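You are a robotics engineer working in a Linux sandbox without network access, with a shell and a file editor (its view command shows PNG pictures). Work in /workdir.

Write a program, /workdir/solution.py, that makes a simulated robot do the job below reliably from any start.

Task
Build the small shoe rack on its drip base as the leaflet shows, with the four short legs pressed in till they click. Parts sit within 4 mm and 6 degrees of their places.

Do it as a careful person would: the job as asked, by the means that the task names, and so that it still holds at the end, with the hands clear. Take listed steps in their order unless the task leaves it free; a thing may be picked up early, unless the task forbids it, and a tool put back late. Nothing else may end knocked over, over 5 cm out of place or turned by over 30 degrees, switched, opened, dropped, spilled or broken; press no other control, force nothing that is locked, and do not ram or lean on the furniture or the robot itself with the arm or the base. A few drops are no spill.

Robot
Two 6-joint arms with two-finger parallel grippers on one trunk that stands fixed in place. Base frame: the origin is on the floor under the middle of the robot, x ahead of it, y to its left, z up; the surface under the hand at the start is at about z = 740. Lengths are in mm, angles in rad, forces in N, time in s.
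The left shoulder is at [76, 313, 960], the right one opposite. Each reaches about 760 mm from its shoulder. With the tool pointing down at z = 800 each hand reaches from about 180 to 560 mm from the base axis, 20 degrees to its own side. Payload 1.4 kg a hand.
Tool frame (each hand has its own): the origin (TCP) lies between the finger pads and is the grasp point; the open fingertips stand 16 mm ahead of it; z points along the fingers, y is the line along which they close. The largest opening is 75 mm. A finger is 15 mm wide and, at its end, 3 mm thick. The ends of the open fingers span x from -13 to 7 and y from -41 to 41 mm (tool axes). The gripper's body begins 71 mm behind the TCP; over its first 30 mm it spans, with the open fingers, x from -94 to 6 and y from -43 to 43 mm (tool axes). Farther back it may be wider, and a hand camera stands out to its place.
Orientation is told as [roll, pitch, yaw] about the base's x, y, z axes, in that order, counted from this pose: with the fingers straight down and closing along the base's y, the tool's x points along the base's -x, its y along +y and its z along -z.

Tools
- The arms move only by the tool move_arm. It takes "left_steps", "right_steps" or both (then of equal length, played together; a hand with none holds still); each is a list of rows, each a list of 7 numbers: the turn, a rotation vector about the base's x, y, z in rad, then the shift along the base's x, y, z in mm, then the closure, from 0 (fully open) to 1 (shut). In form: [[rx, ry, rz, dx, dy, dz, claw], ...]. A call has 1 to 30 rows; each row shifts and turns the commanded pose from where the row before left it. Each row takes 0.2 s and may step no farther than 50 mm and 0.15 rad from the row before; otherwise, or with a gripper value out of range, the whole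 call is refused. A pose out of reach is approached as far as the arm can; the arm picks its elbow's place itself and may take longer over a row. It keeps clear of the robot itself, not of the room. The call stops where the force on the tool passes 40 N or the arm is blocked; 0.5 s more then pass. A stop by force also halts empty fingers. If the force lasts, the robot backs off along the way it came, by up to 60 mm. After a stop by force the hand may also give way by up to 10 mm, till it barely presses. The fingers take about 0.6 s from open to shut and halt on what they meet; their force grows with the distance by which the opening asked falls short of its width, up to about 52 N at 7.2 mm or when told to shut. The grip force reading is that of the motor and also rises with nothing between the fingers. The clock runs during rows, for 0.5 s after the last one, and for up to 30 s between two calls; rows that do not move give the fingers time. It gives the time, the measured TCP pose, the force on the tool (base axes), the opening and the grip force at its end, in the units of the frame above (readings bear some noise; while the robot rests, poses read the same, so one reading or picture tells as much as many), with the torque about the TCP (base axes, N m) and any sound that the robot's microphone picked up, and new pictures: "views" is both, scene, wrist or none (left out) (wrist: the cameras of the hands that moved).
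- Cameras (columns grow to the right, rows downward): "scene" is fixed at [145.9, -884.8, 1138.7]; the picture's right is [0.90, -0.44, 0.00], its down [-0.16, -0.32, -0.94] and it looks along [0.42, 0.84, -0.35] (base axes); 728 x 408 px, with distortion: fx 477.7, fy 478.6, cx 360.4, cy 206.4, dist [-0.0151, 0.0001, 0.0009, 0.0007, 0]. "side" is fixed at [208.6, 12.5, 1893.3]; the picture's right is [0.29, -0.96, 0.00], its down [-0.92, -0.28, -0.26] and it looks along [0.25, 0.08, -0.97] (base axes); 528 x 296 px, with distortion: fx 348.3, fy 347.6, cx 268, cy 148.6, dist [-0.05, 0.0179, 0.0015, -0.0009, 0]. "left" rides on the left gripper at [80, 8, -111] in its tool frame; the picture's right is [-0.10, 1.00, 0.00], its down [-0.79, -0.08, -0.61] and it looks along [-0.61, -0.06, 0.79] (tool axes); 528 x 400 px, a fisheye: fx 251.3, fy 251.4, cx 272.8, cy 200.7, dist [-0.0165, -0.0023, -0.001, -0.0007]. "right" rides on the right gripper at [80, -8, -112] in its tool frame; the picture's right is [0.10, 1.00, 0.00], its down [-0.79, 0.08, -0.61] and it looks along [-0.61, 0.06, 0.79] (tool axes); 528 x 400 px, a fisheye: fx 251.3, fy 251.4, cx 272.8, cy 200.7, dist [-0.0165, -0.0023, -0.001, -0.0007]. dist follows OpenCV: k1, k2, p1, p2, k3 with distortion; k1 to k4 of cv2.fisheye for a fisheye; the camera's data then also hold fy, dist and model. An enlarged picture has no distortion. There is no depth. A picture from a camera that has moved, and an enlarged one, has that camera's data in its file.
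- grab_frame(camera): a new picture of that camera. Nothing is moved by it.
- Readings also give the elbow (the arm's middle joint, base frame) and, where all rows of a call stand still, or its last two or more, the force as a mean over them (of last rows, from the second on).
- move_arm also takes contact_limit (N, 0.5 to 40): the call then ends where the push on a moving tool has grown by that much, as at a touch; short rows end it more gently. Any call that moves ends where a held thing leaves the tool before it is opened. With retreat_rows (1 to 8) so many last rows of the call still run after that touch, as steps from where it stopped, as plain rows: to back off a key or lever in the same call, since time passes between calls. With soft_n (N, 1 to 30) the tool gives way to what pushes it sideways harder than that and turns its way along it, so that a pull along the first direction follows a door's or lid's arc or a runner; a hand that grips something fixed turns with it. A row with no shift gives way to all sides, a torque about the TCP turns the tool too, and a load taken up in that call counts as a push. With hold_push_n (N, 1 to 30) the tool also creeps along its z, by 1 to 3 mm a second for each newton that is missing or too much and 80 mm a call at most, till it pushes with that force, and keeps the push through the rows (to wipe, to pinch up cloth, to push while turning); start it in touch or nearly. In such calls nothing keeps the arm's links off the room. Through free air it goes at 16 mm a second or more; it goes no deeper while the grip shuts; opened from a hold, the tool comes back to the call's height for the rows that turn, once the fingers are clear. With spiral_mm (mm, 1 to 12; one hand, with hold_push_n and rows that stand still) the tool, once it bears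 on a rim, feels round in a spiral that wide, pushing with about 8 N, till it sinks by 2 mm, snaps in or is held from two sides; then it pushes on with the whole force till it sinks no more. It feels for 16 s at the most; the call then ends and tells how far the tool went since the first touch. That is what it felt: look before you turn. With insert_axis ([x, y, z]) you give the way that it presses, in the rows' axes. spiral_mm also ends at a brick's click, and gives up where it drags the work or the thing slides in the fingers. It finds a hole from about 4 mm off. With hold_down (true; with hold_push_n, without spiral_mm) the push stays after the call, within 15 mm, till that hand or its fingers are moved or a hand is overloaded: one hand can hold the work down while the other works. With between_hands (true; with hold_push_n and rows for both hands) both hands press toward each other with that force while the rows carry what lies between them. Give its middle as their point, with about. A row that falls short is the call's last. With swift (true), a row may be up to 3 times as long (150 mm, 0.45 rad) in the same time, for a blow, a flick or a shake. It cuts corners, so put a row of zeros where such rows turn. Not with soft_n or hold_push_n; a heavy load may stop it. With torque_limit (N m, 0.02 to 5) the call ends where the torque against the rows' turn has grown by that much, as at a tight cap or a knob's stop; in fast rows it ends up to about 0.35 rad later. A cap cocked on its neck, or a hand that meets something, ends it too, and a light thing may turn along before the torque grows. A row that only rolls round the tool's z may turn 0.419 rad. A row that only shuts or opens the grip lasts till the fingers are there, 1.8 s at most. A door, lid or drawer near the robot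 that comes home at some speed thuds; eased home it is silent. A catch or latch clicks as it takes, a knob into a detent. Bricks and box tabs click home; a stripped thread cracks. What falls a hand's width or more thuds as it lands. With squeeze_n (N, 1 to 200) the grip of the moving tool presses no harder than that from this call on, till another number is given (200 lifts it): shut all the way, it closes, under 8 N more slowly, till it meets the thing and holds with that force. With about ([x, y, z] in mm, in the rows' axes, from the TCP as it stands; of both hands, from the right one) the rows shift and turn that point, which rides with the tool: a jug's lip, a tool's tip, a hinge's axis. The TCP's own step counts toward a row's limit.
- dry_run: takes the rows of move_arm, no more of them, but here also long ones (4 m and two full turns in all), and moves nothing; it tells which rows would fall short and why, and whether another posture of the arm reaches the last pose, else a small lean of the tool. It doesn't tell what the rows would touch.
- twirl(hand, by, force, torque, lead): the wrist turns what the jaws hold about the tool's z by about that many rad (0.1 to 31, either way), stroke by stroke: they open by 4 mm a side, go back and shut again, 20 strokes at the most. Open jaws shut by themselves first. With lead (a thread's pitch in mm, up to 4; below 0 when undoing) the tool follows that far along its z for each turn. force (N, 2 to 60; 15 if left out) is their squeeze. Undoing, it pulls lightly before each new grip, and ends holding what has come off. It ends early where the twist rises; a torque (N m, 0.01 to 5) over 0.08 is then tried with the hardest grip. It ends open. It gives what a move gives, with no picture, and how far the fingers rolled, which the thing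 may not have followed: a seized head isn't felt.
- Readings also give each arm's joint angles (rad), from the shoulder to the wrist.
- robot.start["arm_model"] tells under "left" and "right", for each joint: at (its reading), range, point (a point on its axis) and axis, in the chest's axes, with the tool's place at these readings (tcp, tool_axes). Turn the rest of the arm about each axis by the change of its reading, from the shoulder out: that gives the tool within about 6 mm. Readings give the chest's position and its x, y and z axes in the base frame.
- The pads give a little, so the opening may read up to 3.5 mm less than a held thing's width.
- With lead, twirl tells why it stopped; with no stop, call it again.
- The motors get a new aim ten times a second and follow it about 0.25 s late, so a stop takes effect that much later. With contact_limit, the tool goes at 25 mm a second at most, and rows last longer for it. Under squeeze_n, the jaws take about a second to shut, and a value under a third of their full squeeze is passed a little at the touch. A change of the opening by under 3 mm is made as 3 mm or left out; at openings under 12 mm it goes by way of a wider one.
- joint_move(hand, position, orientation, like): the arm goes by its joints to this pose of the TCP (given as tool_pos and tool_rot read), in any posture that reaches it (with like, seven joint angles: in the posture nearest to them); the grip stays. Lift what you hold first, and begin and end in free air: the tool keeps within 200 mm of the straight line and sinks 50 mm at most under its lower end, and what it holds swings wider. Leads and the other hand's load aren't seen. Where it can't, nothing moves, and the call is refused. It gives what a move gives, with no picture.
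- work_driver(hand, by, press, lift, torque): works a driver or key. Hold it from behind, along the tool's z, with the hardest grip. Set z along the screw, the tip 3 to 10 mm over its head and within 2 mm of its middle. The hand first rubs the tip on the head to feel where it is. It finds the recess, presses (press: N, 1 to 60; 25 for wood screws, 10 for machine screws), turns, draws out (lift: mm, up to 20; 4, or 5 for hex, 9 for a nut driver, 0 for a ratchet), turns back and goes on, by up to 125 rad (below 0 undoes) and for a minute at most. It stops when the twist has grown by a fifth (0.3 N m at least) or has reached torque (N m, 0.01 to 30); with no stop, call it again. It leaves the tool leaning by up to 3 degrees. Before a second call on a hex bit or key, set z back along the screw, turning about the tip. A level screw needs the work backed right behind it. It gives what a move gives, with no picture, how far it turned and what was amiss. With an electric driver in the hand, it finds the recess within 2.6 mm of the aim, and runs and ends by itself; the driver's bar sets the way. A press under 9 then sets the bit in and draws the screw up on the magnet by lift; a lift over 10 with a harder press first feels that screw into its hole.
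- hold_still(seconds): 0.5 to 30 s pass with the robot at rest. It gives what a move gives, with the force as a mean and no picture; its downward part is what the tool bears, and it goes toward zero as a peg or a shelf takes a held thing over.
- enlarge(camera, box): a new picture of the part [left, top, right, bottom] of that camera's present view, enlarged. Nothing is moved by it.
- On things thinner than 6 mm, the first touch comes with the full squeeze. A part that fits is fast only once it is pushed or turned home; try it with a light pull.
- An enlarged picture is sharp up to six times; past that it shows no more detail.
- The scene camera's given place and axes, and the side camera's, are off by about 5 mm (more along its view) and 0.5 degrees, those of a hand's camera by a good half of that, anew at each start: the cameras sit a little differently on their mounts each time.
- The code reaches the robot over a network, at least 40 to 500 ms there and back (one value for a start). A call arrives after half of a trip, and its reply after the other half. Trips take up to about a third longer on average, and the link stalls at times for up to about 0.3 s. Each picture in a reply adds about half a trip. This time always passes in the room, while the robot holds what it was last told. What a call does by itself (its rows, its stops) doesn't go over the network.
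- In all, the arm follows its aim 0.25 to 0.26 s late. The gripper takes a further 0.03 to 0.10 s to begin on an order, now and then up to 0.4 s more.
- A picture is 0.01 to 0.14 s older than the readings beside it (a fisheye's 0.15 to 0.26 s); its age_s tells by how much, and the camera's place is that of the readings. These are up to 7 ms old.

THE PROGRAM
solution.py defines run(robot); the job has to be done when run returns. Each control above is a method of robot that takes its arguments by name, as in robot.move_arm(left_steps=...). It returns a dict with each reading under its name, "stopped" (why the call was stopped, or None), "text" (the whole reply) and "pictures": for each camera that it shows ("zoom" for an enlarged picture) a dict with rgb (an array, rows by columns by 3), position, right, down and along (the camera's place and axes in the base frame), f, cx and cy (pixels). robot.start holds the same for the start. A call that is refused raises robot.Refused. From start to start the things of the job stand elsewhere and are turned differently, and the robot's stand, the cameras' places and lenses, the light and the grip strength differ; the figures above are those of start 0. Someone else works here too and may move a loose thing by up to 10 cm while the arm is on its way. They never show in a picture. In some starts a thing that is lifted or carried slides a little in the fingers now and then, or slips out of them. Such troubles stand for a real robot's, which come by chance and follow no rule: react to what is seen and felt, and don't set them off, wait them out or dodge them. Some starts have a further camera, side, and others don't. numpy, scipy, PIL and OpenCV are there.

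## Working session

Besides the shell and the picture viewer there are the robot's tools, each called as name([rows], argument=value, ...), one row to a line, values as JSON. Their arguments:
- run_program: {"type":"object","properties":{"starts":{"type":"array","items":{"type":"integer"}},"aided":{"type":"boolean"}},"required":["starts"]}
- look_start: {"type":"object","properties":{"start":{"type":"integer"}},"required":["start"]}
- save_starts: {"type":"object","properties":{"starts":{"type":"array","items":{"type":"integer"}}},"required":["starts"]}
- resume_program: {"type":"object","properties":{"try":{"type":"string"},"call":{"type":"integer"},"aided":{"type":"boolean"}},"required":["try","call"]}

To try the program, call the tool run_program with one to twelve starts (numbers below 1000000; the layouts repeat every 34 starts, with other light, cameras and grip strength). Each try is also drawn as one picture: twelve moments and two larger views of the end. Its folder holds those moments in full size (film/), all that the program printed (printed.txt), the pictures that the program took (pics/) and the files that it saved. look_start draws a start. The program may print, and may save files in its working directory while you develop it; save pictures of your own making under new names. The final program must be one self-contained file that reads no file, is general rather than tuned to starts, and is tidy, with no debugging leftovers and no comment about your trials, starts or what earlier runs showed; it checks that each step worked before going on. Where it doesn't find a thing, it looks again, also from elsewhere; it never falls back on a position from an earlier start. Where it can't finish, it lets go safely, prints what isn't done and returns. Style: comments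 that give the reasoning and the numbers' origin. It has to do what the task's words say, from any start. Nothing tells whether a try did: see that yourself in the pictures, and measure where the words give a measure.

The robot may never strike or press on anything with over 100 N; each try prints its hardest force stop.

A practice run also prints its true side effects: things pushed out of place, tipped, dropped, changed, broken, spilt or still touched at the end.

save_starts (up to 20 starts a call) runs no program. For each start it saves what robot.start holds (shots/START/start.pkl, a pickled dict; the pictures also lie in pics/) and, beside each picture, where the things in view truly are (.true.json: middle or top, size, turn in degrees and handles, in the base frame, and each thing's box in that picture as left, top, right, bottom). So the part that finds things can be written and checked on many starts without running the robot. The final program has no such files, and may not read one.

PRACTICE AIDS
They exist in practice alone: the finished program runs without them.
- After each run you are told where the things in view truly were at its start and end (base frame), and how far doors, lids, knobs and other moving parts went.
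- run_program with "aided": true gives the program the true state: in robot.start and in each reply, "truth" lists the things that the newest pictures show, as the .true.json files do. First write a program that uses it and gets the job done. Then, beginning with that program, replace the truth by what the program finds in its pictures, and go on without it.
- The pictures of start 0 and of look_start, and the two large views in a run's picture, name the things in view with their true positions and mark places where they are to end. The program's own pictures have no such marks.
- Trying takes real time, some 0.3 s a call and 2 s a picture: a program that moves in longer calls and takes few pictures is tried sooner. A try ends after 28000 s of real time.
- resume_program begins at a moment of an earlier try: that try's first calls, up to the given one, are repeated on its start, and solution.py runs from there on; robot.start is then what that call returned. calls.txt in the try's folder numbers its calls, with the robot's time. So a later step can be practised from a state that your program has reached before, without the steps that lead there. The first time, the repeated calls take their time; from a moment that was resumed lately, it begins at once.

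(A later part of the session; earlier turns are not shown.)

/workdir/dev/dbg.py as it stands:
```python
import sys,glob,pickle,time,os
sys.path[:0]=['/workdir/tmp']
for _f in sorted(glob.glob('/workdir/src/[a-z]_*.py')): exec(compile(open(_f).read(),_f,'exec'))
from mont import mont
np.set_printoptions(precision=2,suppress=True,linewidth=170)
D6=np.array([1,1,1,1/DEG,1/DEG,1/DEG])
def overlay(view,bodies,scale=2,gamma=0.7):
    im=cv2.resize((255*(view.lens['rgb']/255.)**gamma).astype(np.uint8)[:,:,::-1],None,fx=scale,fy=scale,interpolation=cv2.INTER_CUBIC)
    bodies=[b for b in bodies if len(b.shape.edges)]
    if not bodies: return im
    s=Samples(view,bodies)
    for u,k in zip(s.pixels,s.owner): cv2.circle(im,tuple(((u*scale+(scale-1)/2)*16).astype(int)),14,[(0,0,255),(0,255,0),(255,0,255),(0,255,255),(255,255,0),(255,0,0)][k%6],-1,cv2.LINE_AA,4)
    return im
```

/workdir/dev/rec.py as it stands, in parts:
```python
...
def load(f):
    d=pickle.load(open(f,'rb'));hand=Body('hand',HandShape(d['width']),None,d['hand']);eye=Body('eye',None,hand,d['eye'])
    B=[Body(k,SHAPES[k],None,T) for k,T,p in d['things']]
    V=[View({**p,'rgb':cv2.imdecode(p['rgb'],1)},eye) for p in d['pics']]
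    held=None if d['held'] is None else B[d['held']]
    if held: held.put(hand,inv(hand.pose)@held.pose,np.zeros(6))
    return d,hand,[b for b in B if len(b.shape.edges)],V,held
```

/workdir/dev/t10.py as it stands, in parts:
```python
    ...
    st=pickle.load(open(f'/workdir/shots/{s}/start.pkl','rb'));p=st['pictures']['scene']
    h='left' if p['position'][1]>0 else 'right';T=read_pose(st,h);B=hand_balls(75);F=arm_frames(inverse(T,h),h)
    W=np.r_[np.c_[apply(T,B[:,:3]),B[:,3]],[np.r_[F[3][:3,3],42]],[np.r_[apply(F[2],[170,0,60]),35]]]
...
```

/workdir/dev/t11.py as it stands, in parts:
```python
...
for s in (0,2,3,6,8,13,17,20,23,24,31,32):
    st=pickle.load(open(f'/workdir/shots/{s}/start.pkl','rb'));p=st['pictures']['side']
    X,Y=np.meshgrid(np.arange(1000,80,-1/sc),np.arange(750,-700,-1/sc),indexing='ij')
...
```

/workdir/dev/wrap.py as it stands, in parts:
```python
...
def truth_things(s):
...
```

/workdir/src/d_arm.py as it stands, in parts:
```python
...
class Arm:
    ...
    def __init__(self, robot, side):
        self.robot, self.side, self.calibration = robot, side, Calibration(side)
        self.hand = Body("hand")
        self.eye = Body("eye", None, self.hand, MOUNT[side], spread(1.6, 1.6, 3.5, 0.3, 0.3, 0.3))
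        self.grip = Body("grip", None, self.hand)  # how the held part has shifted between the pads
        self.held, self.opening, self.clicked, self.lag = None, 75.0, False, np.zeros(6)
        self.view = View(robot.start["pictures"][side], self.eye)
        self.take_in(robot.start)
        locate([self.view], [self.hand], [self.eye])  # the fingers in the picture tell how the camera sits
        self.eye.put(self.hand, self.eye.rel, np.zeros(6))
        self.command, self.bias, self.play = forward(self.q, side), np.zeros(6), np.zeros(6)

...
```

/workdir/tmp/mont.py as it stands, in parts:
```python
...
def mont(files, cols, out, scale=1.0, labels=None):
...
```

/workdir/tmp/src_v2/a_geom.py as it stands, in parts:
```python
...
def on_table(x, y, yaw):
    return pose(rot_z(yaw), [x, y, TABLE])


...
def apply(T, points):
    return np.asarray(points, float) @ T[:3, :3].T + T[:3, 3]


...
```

View /workdir/tmp/a.png

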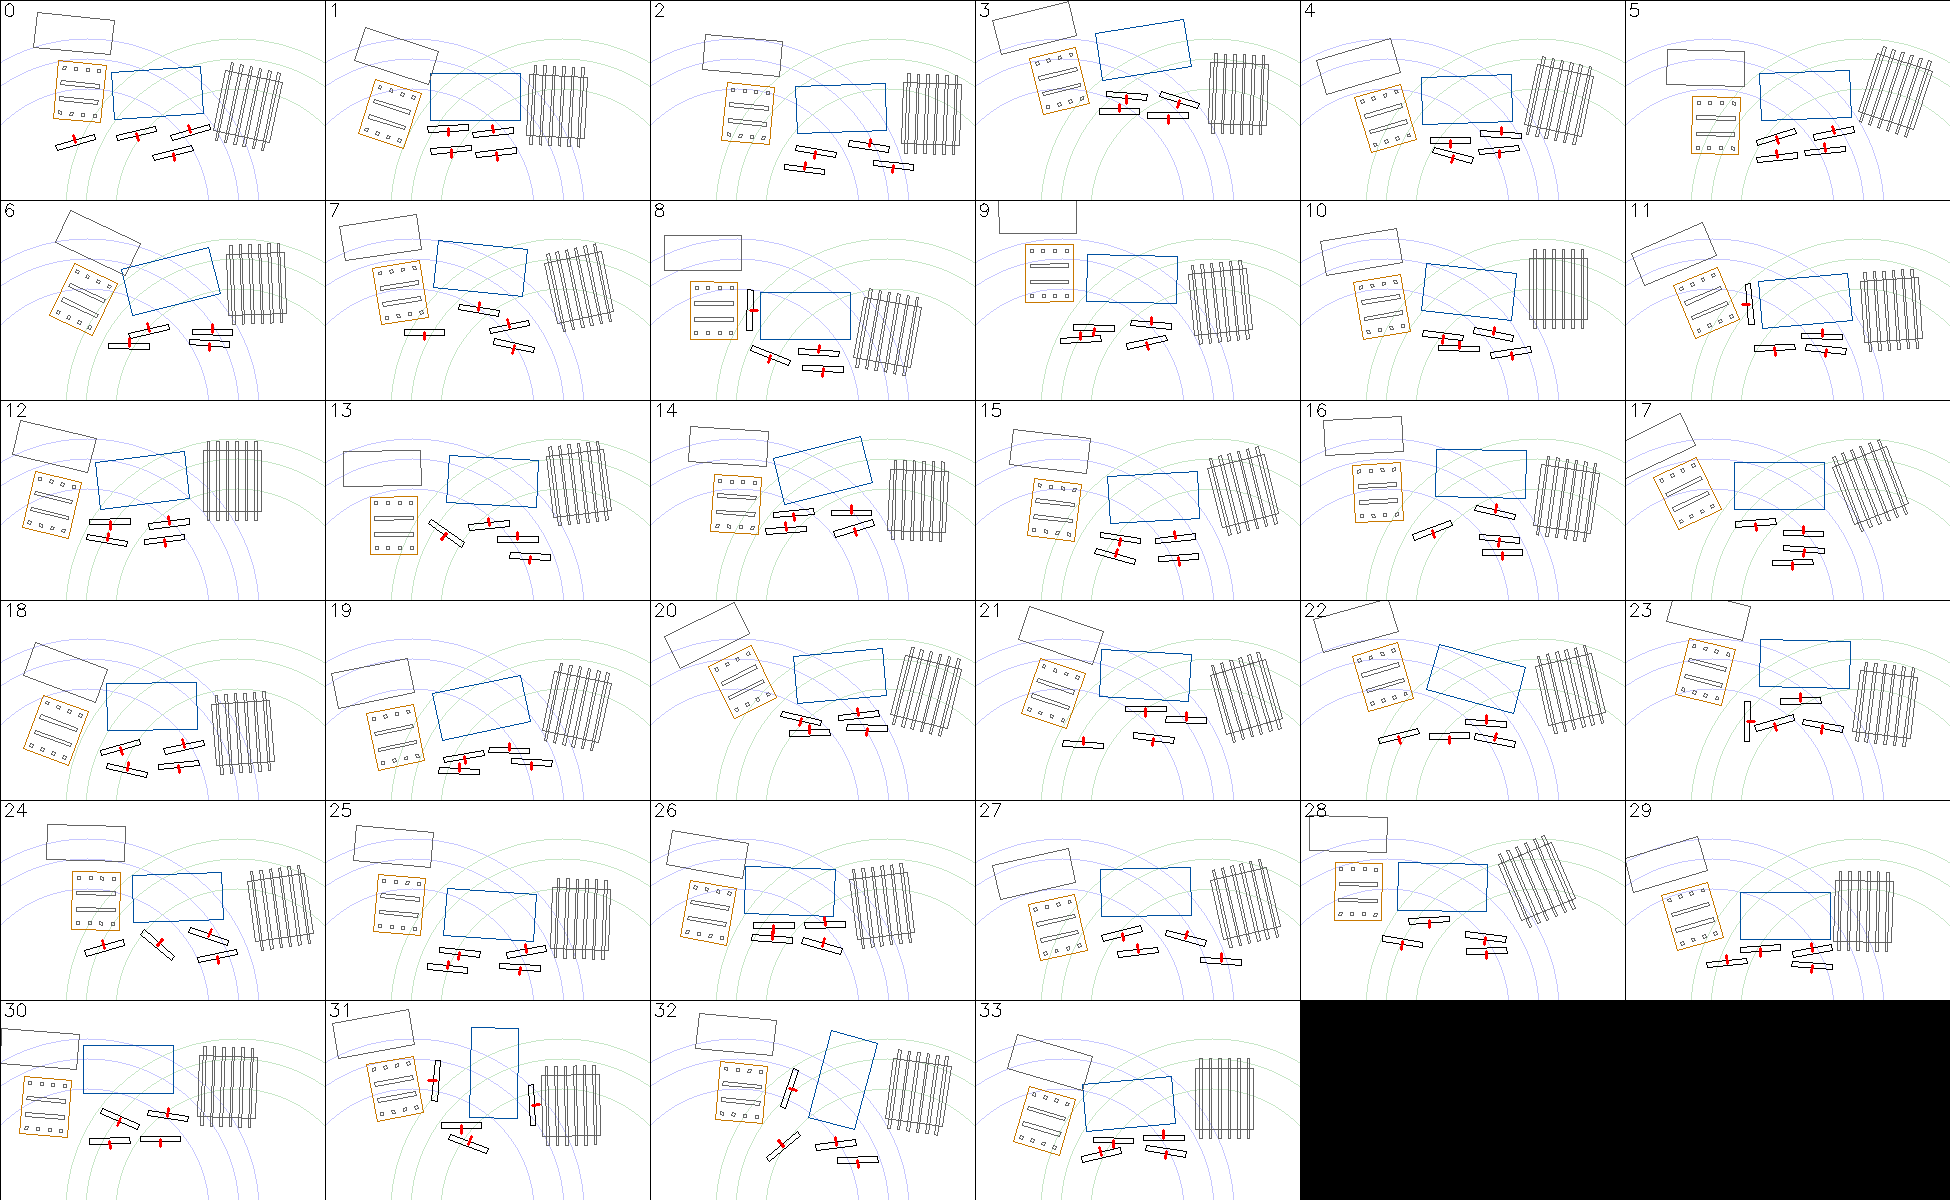

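```bash
cd /workdir && cat > dev/t21.py <<'EOF'
from wrap import *
import json
# top views with the modelled leaflet block
out=[]
for s in map(int,sys.argv[2:]):
    st=pickle.load(open(f'/workdir/shots/{s}/start.pkl','rb'));p=st['pictures'][sys.argv[1]] if sys.argv[1] in st['pictures'] else None
    if p is None: continue
    K=np.array([[p['f'],0,p['cx']],[0,p.get('fy',p['f']),p['cy']],[0,0,1]]);R=np.array([p['right'],p['down'],p['along']]);t=-R@np.array(p['position'])
    pr=lambda X:cv2.projectPoints(np.array(X,float),cv2.Rodrigues(R)[0],t,K,np.array(p['dist'],float))[0][:,0]
    im=cv2.resize(p['rgb'][:,:,::-1],None,fx=1,fy=1)
    L=[b for b in truth_things(s) if b.kind=='leaflet'][0]
    for lo,hi in L.shape.boxes:
        for z in (lo[2],hi[2]): cv2.polylines(im,[pr(apply(L.pose,[[lo[0],lo[1],z],[hi[0],lo[1],z],[hi[0],hi[1],z],[lo[0],hi[1],z]])).astype(np.int32)],True,(0,0,255),1)
    c=pr([[560,150,760]])[0].astype(int);im=cv2.copyMakeBorder(im,200,200,200,200,0)[c[1]+200-110:c[1]+200+90,c[0]+200-160:c[0]+200+160]
    im=np.ascontiguousarray(im);cv2.putText(im,str(s),(3,16),0,0.6,(0,0,255),2);out.append(im)
mont(out,5,'/workdir/tmp/a.png')
EOF
python3 dev/t21.py side $(seq 0 39) 68 69 70 71 102 103
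```

```text
(no output)
```

View /workdir/tmp/a.png

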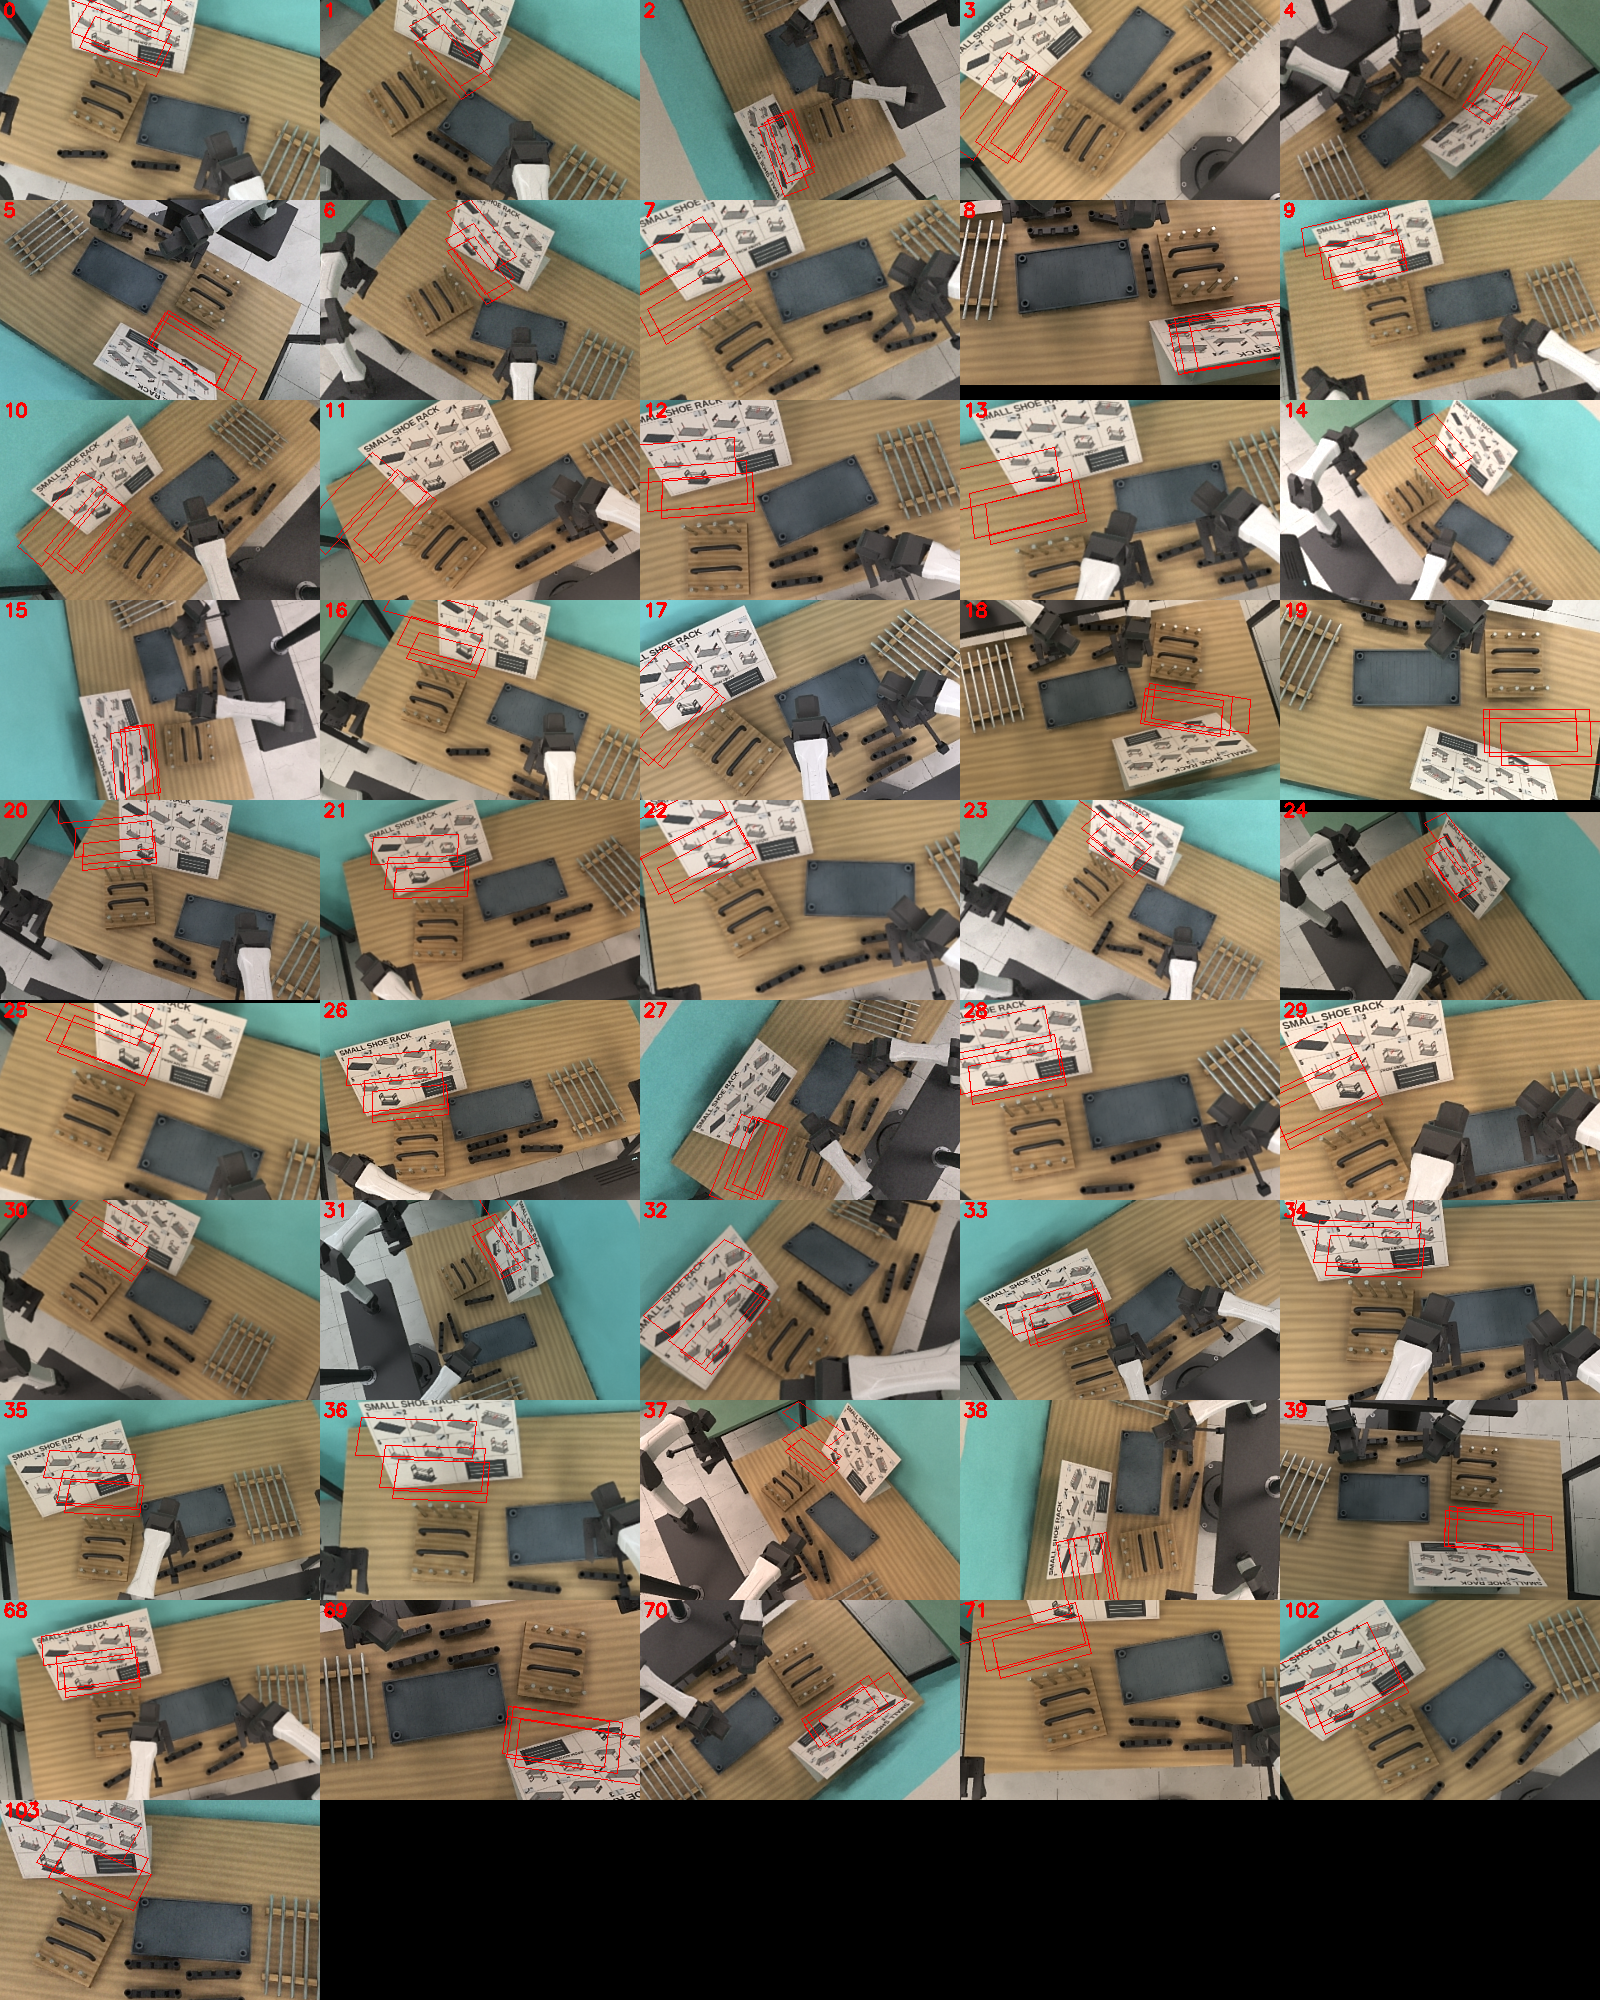

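```bash
cd /workdir && python3 - <<'EOF'
import cv2,numpy as np
ims=[]
for f in ('shots/26/pics/000_side.png','shots/26/pics/000_scene.png','shots/8/pics/000_side.png','shots/8/pics/000_scene.png'):
    im=cv2.imread(f);print(im.shape)
    im=cv2.resize(im,None,fx=1.4,fy=1.4,interpolation=cv2.INTER_CUBIC);c=np.zeros((580,1020,3),np.uint8);c[:min(580,im.shape[0]),:min(1020,im.shape[1])]=im[:580,:1020];ims.append(c)
cv2.imwrite('tmp/a.png',np.vstack([np.hstack(ims[:2]),np.hstack(ims[2:])]))
EOF
```

```text
(296, 528, 3)
(408, 728, 3)
(296, 528, 3)
(408, 728, 3)
```

View /workdir/tmp/a.png

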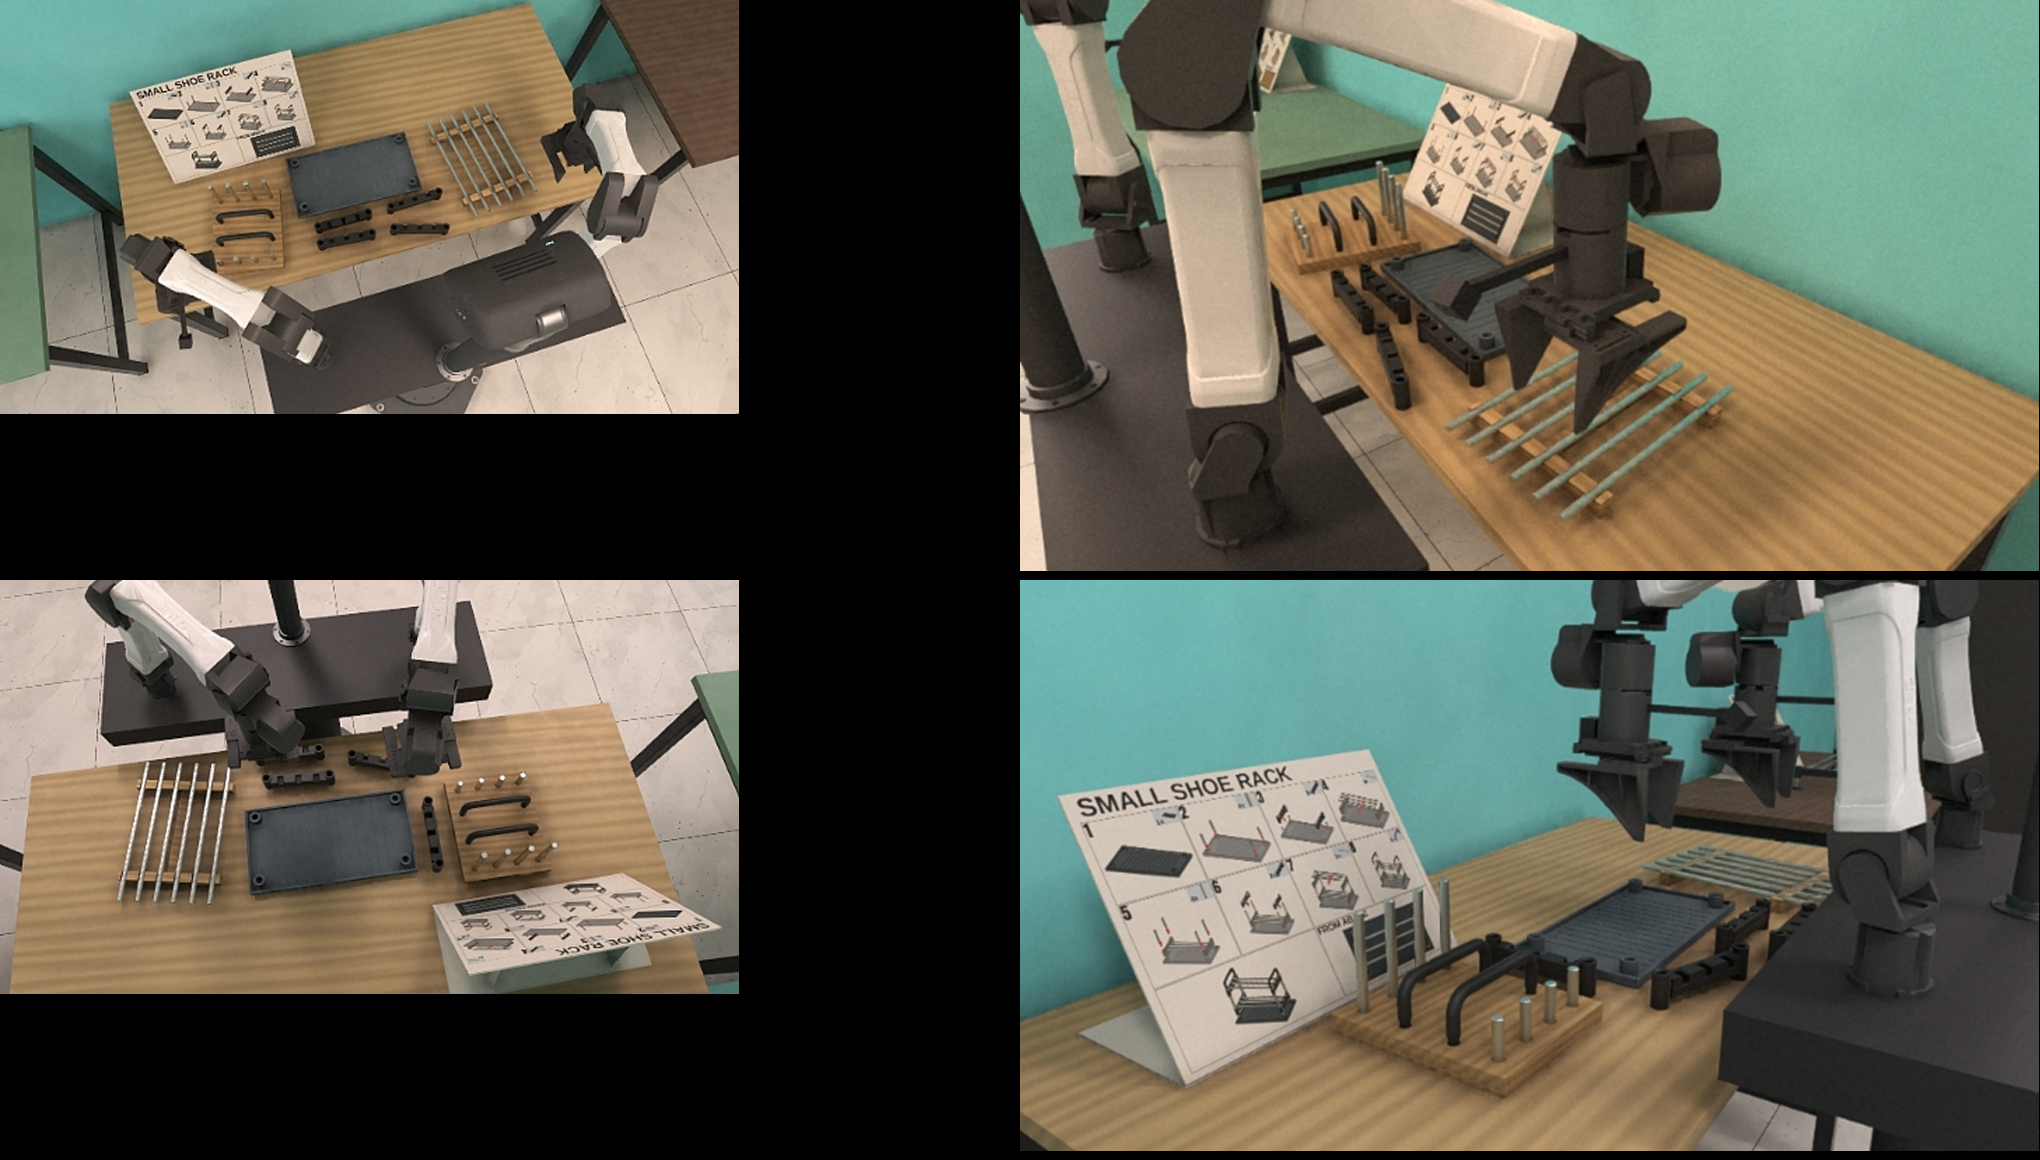

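```bash
cd /workdir && cat > dev/t22.py <<'EOF'
from wrap import *
from scipy.optimize import least_squares
def proj(p,X):
    K=np.array([[p['f'],0,p['cx']],[0,p.get('fy',p['f']),p['cy']],[0,0,1]]);R=np.array([p['right'],p['down'],p['along']]);t=-R@np.array(p['position'])
    return cv2.projectPoints(np.array(X,float),cv2.Rodrigues(R)[0],t,K,np.array(p['dist'],float))[0][:,0]
P={s:pickle.load(open(f'/workdir/shots/{s}/start.pkl','rb'))['pictures'] for s in (8,26)}
obs=[(8,'side','TL',720,345),(8,'side','TR',470,395),(8,'side','BR',432,326),(8,'side','BL',640,294),(8,'scene','TL',39,215),(8,'scene','TR',349,170),(8,'scene','BL',164,505),(8,'scene','F',59,455),
(26,'side','TL',130,91),(26,'side','TR',291,51),(26,'side','BR',315,143),(26,'side','BL',177,183),(26,'scene','BL',381,201),(26,'scene','BR',490,255)]
def res(x):
    W,dx,dz,f=x[:4];C=dict(TL=[dx,W/2,dz],TR=[dx,-W/2,dz],BL=[0,W/2,2],BR=[0,-W/2,2],F=[f,W/2,1]);r=[]
    for s,c,k,u,v in obs:
        T=on_table(*x[4:7]) if s==8 else on_table(*x[7:10]);r.append(proj(P[s][c],apply(T,[C[k]]))[0]-(np.array([u,v])+.5)/1.4+.5)
    return np.ravel(r)
r=least_squares(res,[380,120,250,100,620,400,0,620,350,0]);print(r.x,np.abs(r.fun).max())
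EOF
python3 dev/t22.py
```

```text
[422.9  146.6  266.95 191.36 600.52 442.91   0.01 669.78 388.73   0.02] 9.681990898513789
```

```bash
cd /workdir && ls -la . src dev runs | head -120 && wc -l src/* && cat solution.py
```

```text
.:
total 40
drwxr-xr-x  9 agent agent 4096 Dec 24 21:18 .
drwxr-xr-x 22 root  root  4096 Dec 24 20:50 ..
drwxr-xr-x  3 agent agent 4096 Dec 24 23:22 dev
drwxr-xr-x  2 agent agent 4096 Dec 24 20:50 pics
drwxr-xr-x 53 agent agent 4096 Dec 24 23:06 runs
drwxr-xr-x 48 agent agent 4096 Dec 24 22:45 shots
-rw-r--r--  1 agent agent  255 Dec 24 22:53 solution.py
drwxr-xr-x  2 agent agent 4096 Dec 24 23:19 src
drwxr-xr-x  3 agent agent 4096 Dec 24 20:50 start0
drwxr-xr-x 10 agent agent 4096 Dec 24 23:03 tmp

dev:
total 156
drwxr-xr-x 3 agent agent 4096 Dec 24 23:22 .
drwxr-xr-x 9 agent agent 4096 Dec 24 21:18 ..
drwxr-xr-x 2 agent agent 4096 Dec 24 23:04 __pycache__
-rw-r--r-- 1 agent agent  775 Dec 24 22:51 dbg.py
-rw-r--r-- 1 agent agent 4951 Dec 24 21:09 eng.py
-rw-r--r-- 1 agent agent 5498 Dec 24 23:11 hooks.py
-rw-r--r-- 1 agent agent 4301 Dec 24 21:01 kin.py
-rw-r--r-- 1 agent agent 1017 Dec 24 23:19 lay.py
-rw-r--r-- 1 agent agent 2256 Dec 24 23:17 paper.py
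-rw-r--r-- 1 agent agent  465 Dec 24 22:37 rec.py
-rw-r--r-- 1 agent agent 5527 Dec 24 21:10 shp.py
-rw-r--r-- 1 agent agent  382 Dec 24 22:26 stub_job.py
-rw-r--r-- 1 agent agent 1951 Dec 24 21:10 t1.py
-rw-r--r-- 1 agent agent  780 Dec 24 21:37 t10.py
-rw-r--r-- 1 agent agent  626 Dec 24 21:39 t11.py
-rw-r--r-- 1 agent agent  751 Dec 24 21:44 t12.py
-rw-r--r-- 1 agent agent 1137 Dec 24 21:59 t13.py
-rw-r--r-- 1 agent agent  112 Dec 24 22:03 t14.py
-rw-r--r-- 1 agent agent  401 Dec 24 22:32 t15.py
-rw-r--r-- 1 agent agent 1114 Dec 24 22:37 t16.py
-rw-r--r-- 1 agent agent 1188 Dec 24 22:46 t17.py
-rw-r--r-- 1 agent agent  837 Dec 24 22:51 t18.py
-rw-r--r-- 1 agent agent  943 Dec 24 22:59 t19.py
-rw-r--r-- 1 agent agent 2992 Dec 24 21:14 t2.py
-rw-r--r-- 1 agent agent 1281 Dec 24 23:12 t20.py
-rw-r--r-- 1 agent agent 1118 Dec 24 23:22 t21.py
-rw-r--r-- 1 agent agent 1157 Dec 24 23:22 t22.py
-rw-r--r-- 1 agent agent 1075 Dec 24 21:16 t3.py
-rw-r--r-- 1 agent agent 1813 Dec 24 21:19 t4.py
-rw-r--r-- 1 agent agent 2388 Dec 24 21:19 t5.py
-rw-r--r-- 1 agent agent 2088 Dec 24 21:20 t6.py
-rw-r--r-- 1 agent agent 1265 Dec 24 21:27 t7.py
-rw-r--r-- 1 agent agent 1313 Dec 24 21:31 t8.py
-rw-r--r-- 1 agent agent  338 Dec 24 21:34 t9.py
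-rw-r--r-- 1 agent agent 1804 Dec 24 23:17 wrap.py

runs:
total 212
drwxr-xr-x 53 agent agent 4096 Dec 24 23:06 .
drwxr-xr-x  9 agent agent 4096 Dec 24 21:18 ..
drwxr-xr-x  4 agent agent 4096 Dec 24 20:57 003_start7
drwxr-xr-x  4 agent agent 4096 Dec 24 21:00 004_start0
drwxr-xr-x  4 agent agent 4096 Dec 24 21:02 005_start0
drwxr-xr-x  4 agent agent 4096 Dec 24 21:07 006_start0
drwxr-xr-x  4 agent agent 4096 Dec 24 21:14 007_start18
drwxr-xr-x  4 agent agent 4096 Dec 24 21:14 007_start25
drwxr-xr-x  4 agent agent 4096 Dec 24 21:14 007_start8
drwxr-xr-x  4 agent agent 4096 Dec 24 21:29 008_start0
drwxr-xr-x  4 agent agent 4096 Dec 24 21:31 009_start0
drwxr-xr-x  4 agent agent 4096 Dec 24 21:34 010_start0
drwxr-xr-x  5 agent agent 4096 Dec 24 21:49 011_start8
drwxr-xr-x  5 agent agent 4096 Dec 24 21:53 012_start8
drwxr-xr-x  4 agent agent 4096 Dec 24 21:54 013_start8
drwxr-xr-x  4 agent agent 4096 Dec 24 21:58 014_start3
drwxr-xr-x  4 agent agent 4096 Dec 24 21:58 014_start8
drwxr-xr-x  6 agent agent 4096 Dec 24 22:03 015_start1
drwxr-xr-x  6 agent agent 4096 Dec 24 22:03 015_start15
drwxr-xr-x  6 agent agent 4096 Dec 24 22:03 015_start28
drwxr-xr-x  6 agent agent 4096 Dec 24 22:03 015_start4
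drwxr-xr-x  6 agent agent 4096 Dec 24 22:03 015_start5
drwxr-xr-x  6 agent agent 4096 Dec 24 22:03 015_start7
drwxr-xr-x  6 agent agent 4096 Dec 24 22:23 016_start1
drwxr-xr-x  6 agent agent 4096 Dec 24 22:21 016_start15
drwxr-xr-x  6 agent agent 4096 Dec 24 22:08 016_start28
drwxr-xr-x  6 agent agent 4096 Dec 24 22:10 016_start4
drwxr-xr-x  6 agent agent 4096 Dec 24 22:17 016_start5
drwxr-xr-x  6 agent agent 4096 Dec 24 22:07 016_start7
drwxr-xr-x  4 agent agent 4096 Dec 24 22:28 017_start7
drwxr-xr-x  4 agent agent 4096 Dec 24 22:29 018_start7
drwxr-xr-x  5 agent agent 4096 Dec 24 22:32 019_start7
drwxr-xr-x  5 agent agent 4096 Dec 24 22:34 020_start1
drwxr-xr-x  5 agent agent 4096 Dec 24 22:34 020_start38
drwxr-xr-x  5 agent agent 4096 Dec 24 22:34 020_start5
drwxr-xr-x  5 agent agent 4096 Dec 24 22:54 022_start2
drwxr-xr-x  5 agent agent 4096 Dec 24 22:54 022_start23
drwxr-xr-x  5 agent agent 4096 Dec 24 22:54 022_start26
drwxr-xr-x  5 agent agent 4096 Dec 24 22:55 022_start3
drwxr-xr-x  5 agent agent 4096 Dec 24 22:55 022_start31
drwxr-xr-x  5 agent agent 4096 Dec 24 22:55 022_start8
drwxr-xr-x  5 agent agent 4096 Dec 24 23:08 023_start0
drwxr-xr-x  5 agent agent 4096 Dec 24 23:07 023_start10
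drwxr-xr-x  5 agent agent 4096 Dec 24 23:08 023_start13
drwxr-xr-x  5 agent agent 4096 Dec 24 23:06 023_start17
drwxr-xr-x  5 agent agent 4096 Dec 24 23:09 023_start19
drwxr-xr-x  5 agent agent 4096 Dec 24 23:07 023_start2
drwxr-xr-x  5 agent agent 4096 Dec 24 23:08 023_start21
drwxr-xr-x  5 agent agent 4096 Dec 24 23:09 023_start26
drwxr-xr-x  5 agent agent 4096 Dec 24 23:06 023_start31
drwxr-xr-x  5 agent agent 4096 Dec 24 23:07 023_start32
drwxr-xr-x  5 agent agent 4096 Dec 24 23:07 023_start6
drwxr-xr-x  5 agent agent 4096 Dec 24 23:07 023_start8

src:
total 120
drwxr-xr-x 2 agent agent  4096 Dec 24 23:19 .
drwxr-xr-x 9 agent agent  4096 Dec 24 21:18 ..
-rw-r--r-- 1 agent agent  6089 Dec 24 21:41 a_geom.py
-rw-r--r-- 1 agent agent 14344 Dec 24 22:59 b_shapes.py
-rw-r--r-- 1 agent agent 18688 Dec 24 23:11 c_vision.py
-rw-r--r-- 1 agent agent 11075 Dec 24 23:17 d_arm.py
-rw-r--r-- 1 agent agent 12272 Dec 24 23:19 e_plan.py
-rw-r--r-- 1 agent agent 21628 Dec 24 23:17 f_scene.py
-rw-r--r-- 1 agent agent 19921 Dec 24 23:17 g_job.py
   175 src/a_geom.py
   275 src/b_shapes.py
   354 src/c_vision.py
   215 src/d_arm.py
   217 src/e_plan.py
   393 src/f_scene.py
   377 src/g_job.py
  2006 total
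import sys;sys.path.insert(0,'/workdir/dev')
from hooks import *
def run(robot):
    try:
        job=Job(Spy(robot));job.survey();compare(job);msg='DONE'
    except Exception as e: traceback.print_exc(file=sys.stdout);msg=repr(e)
    print(' '*2600+msg)
```

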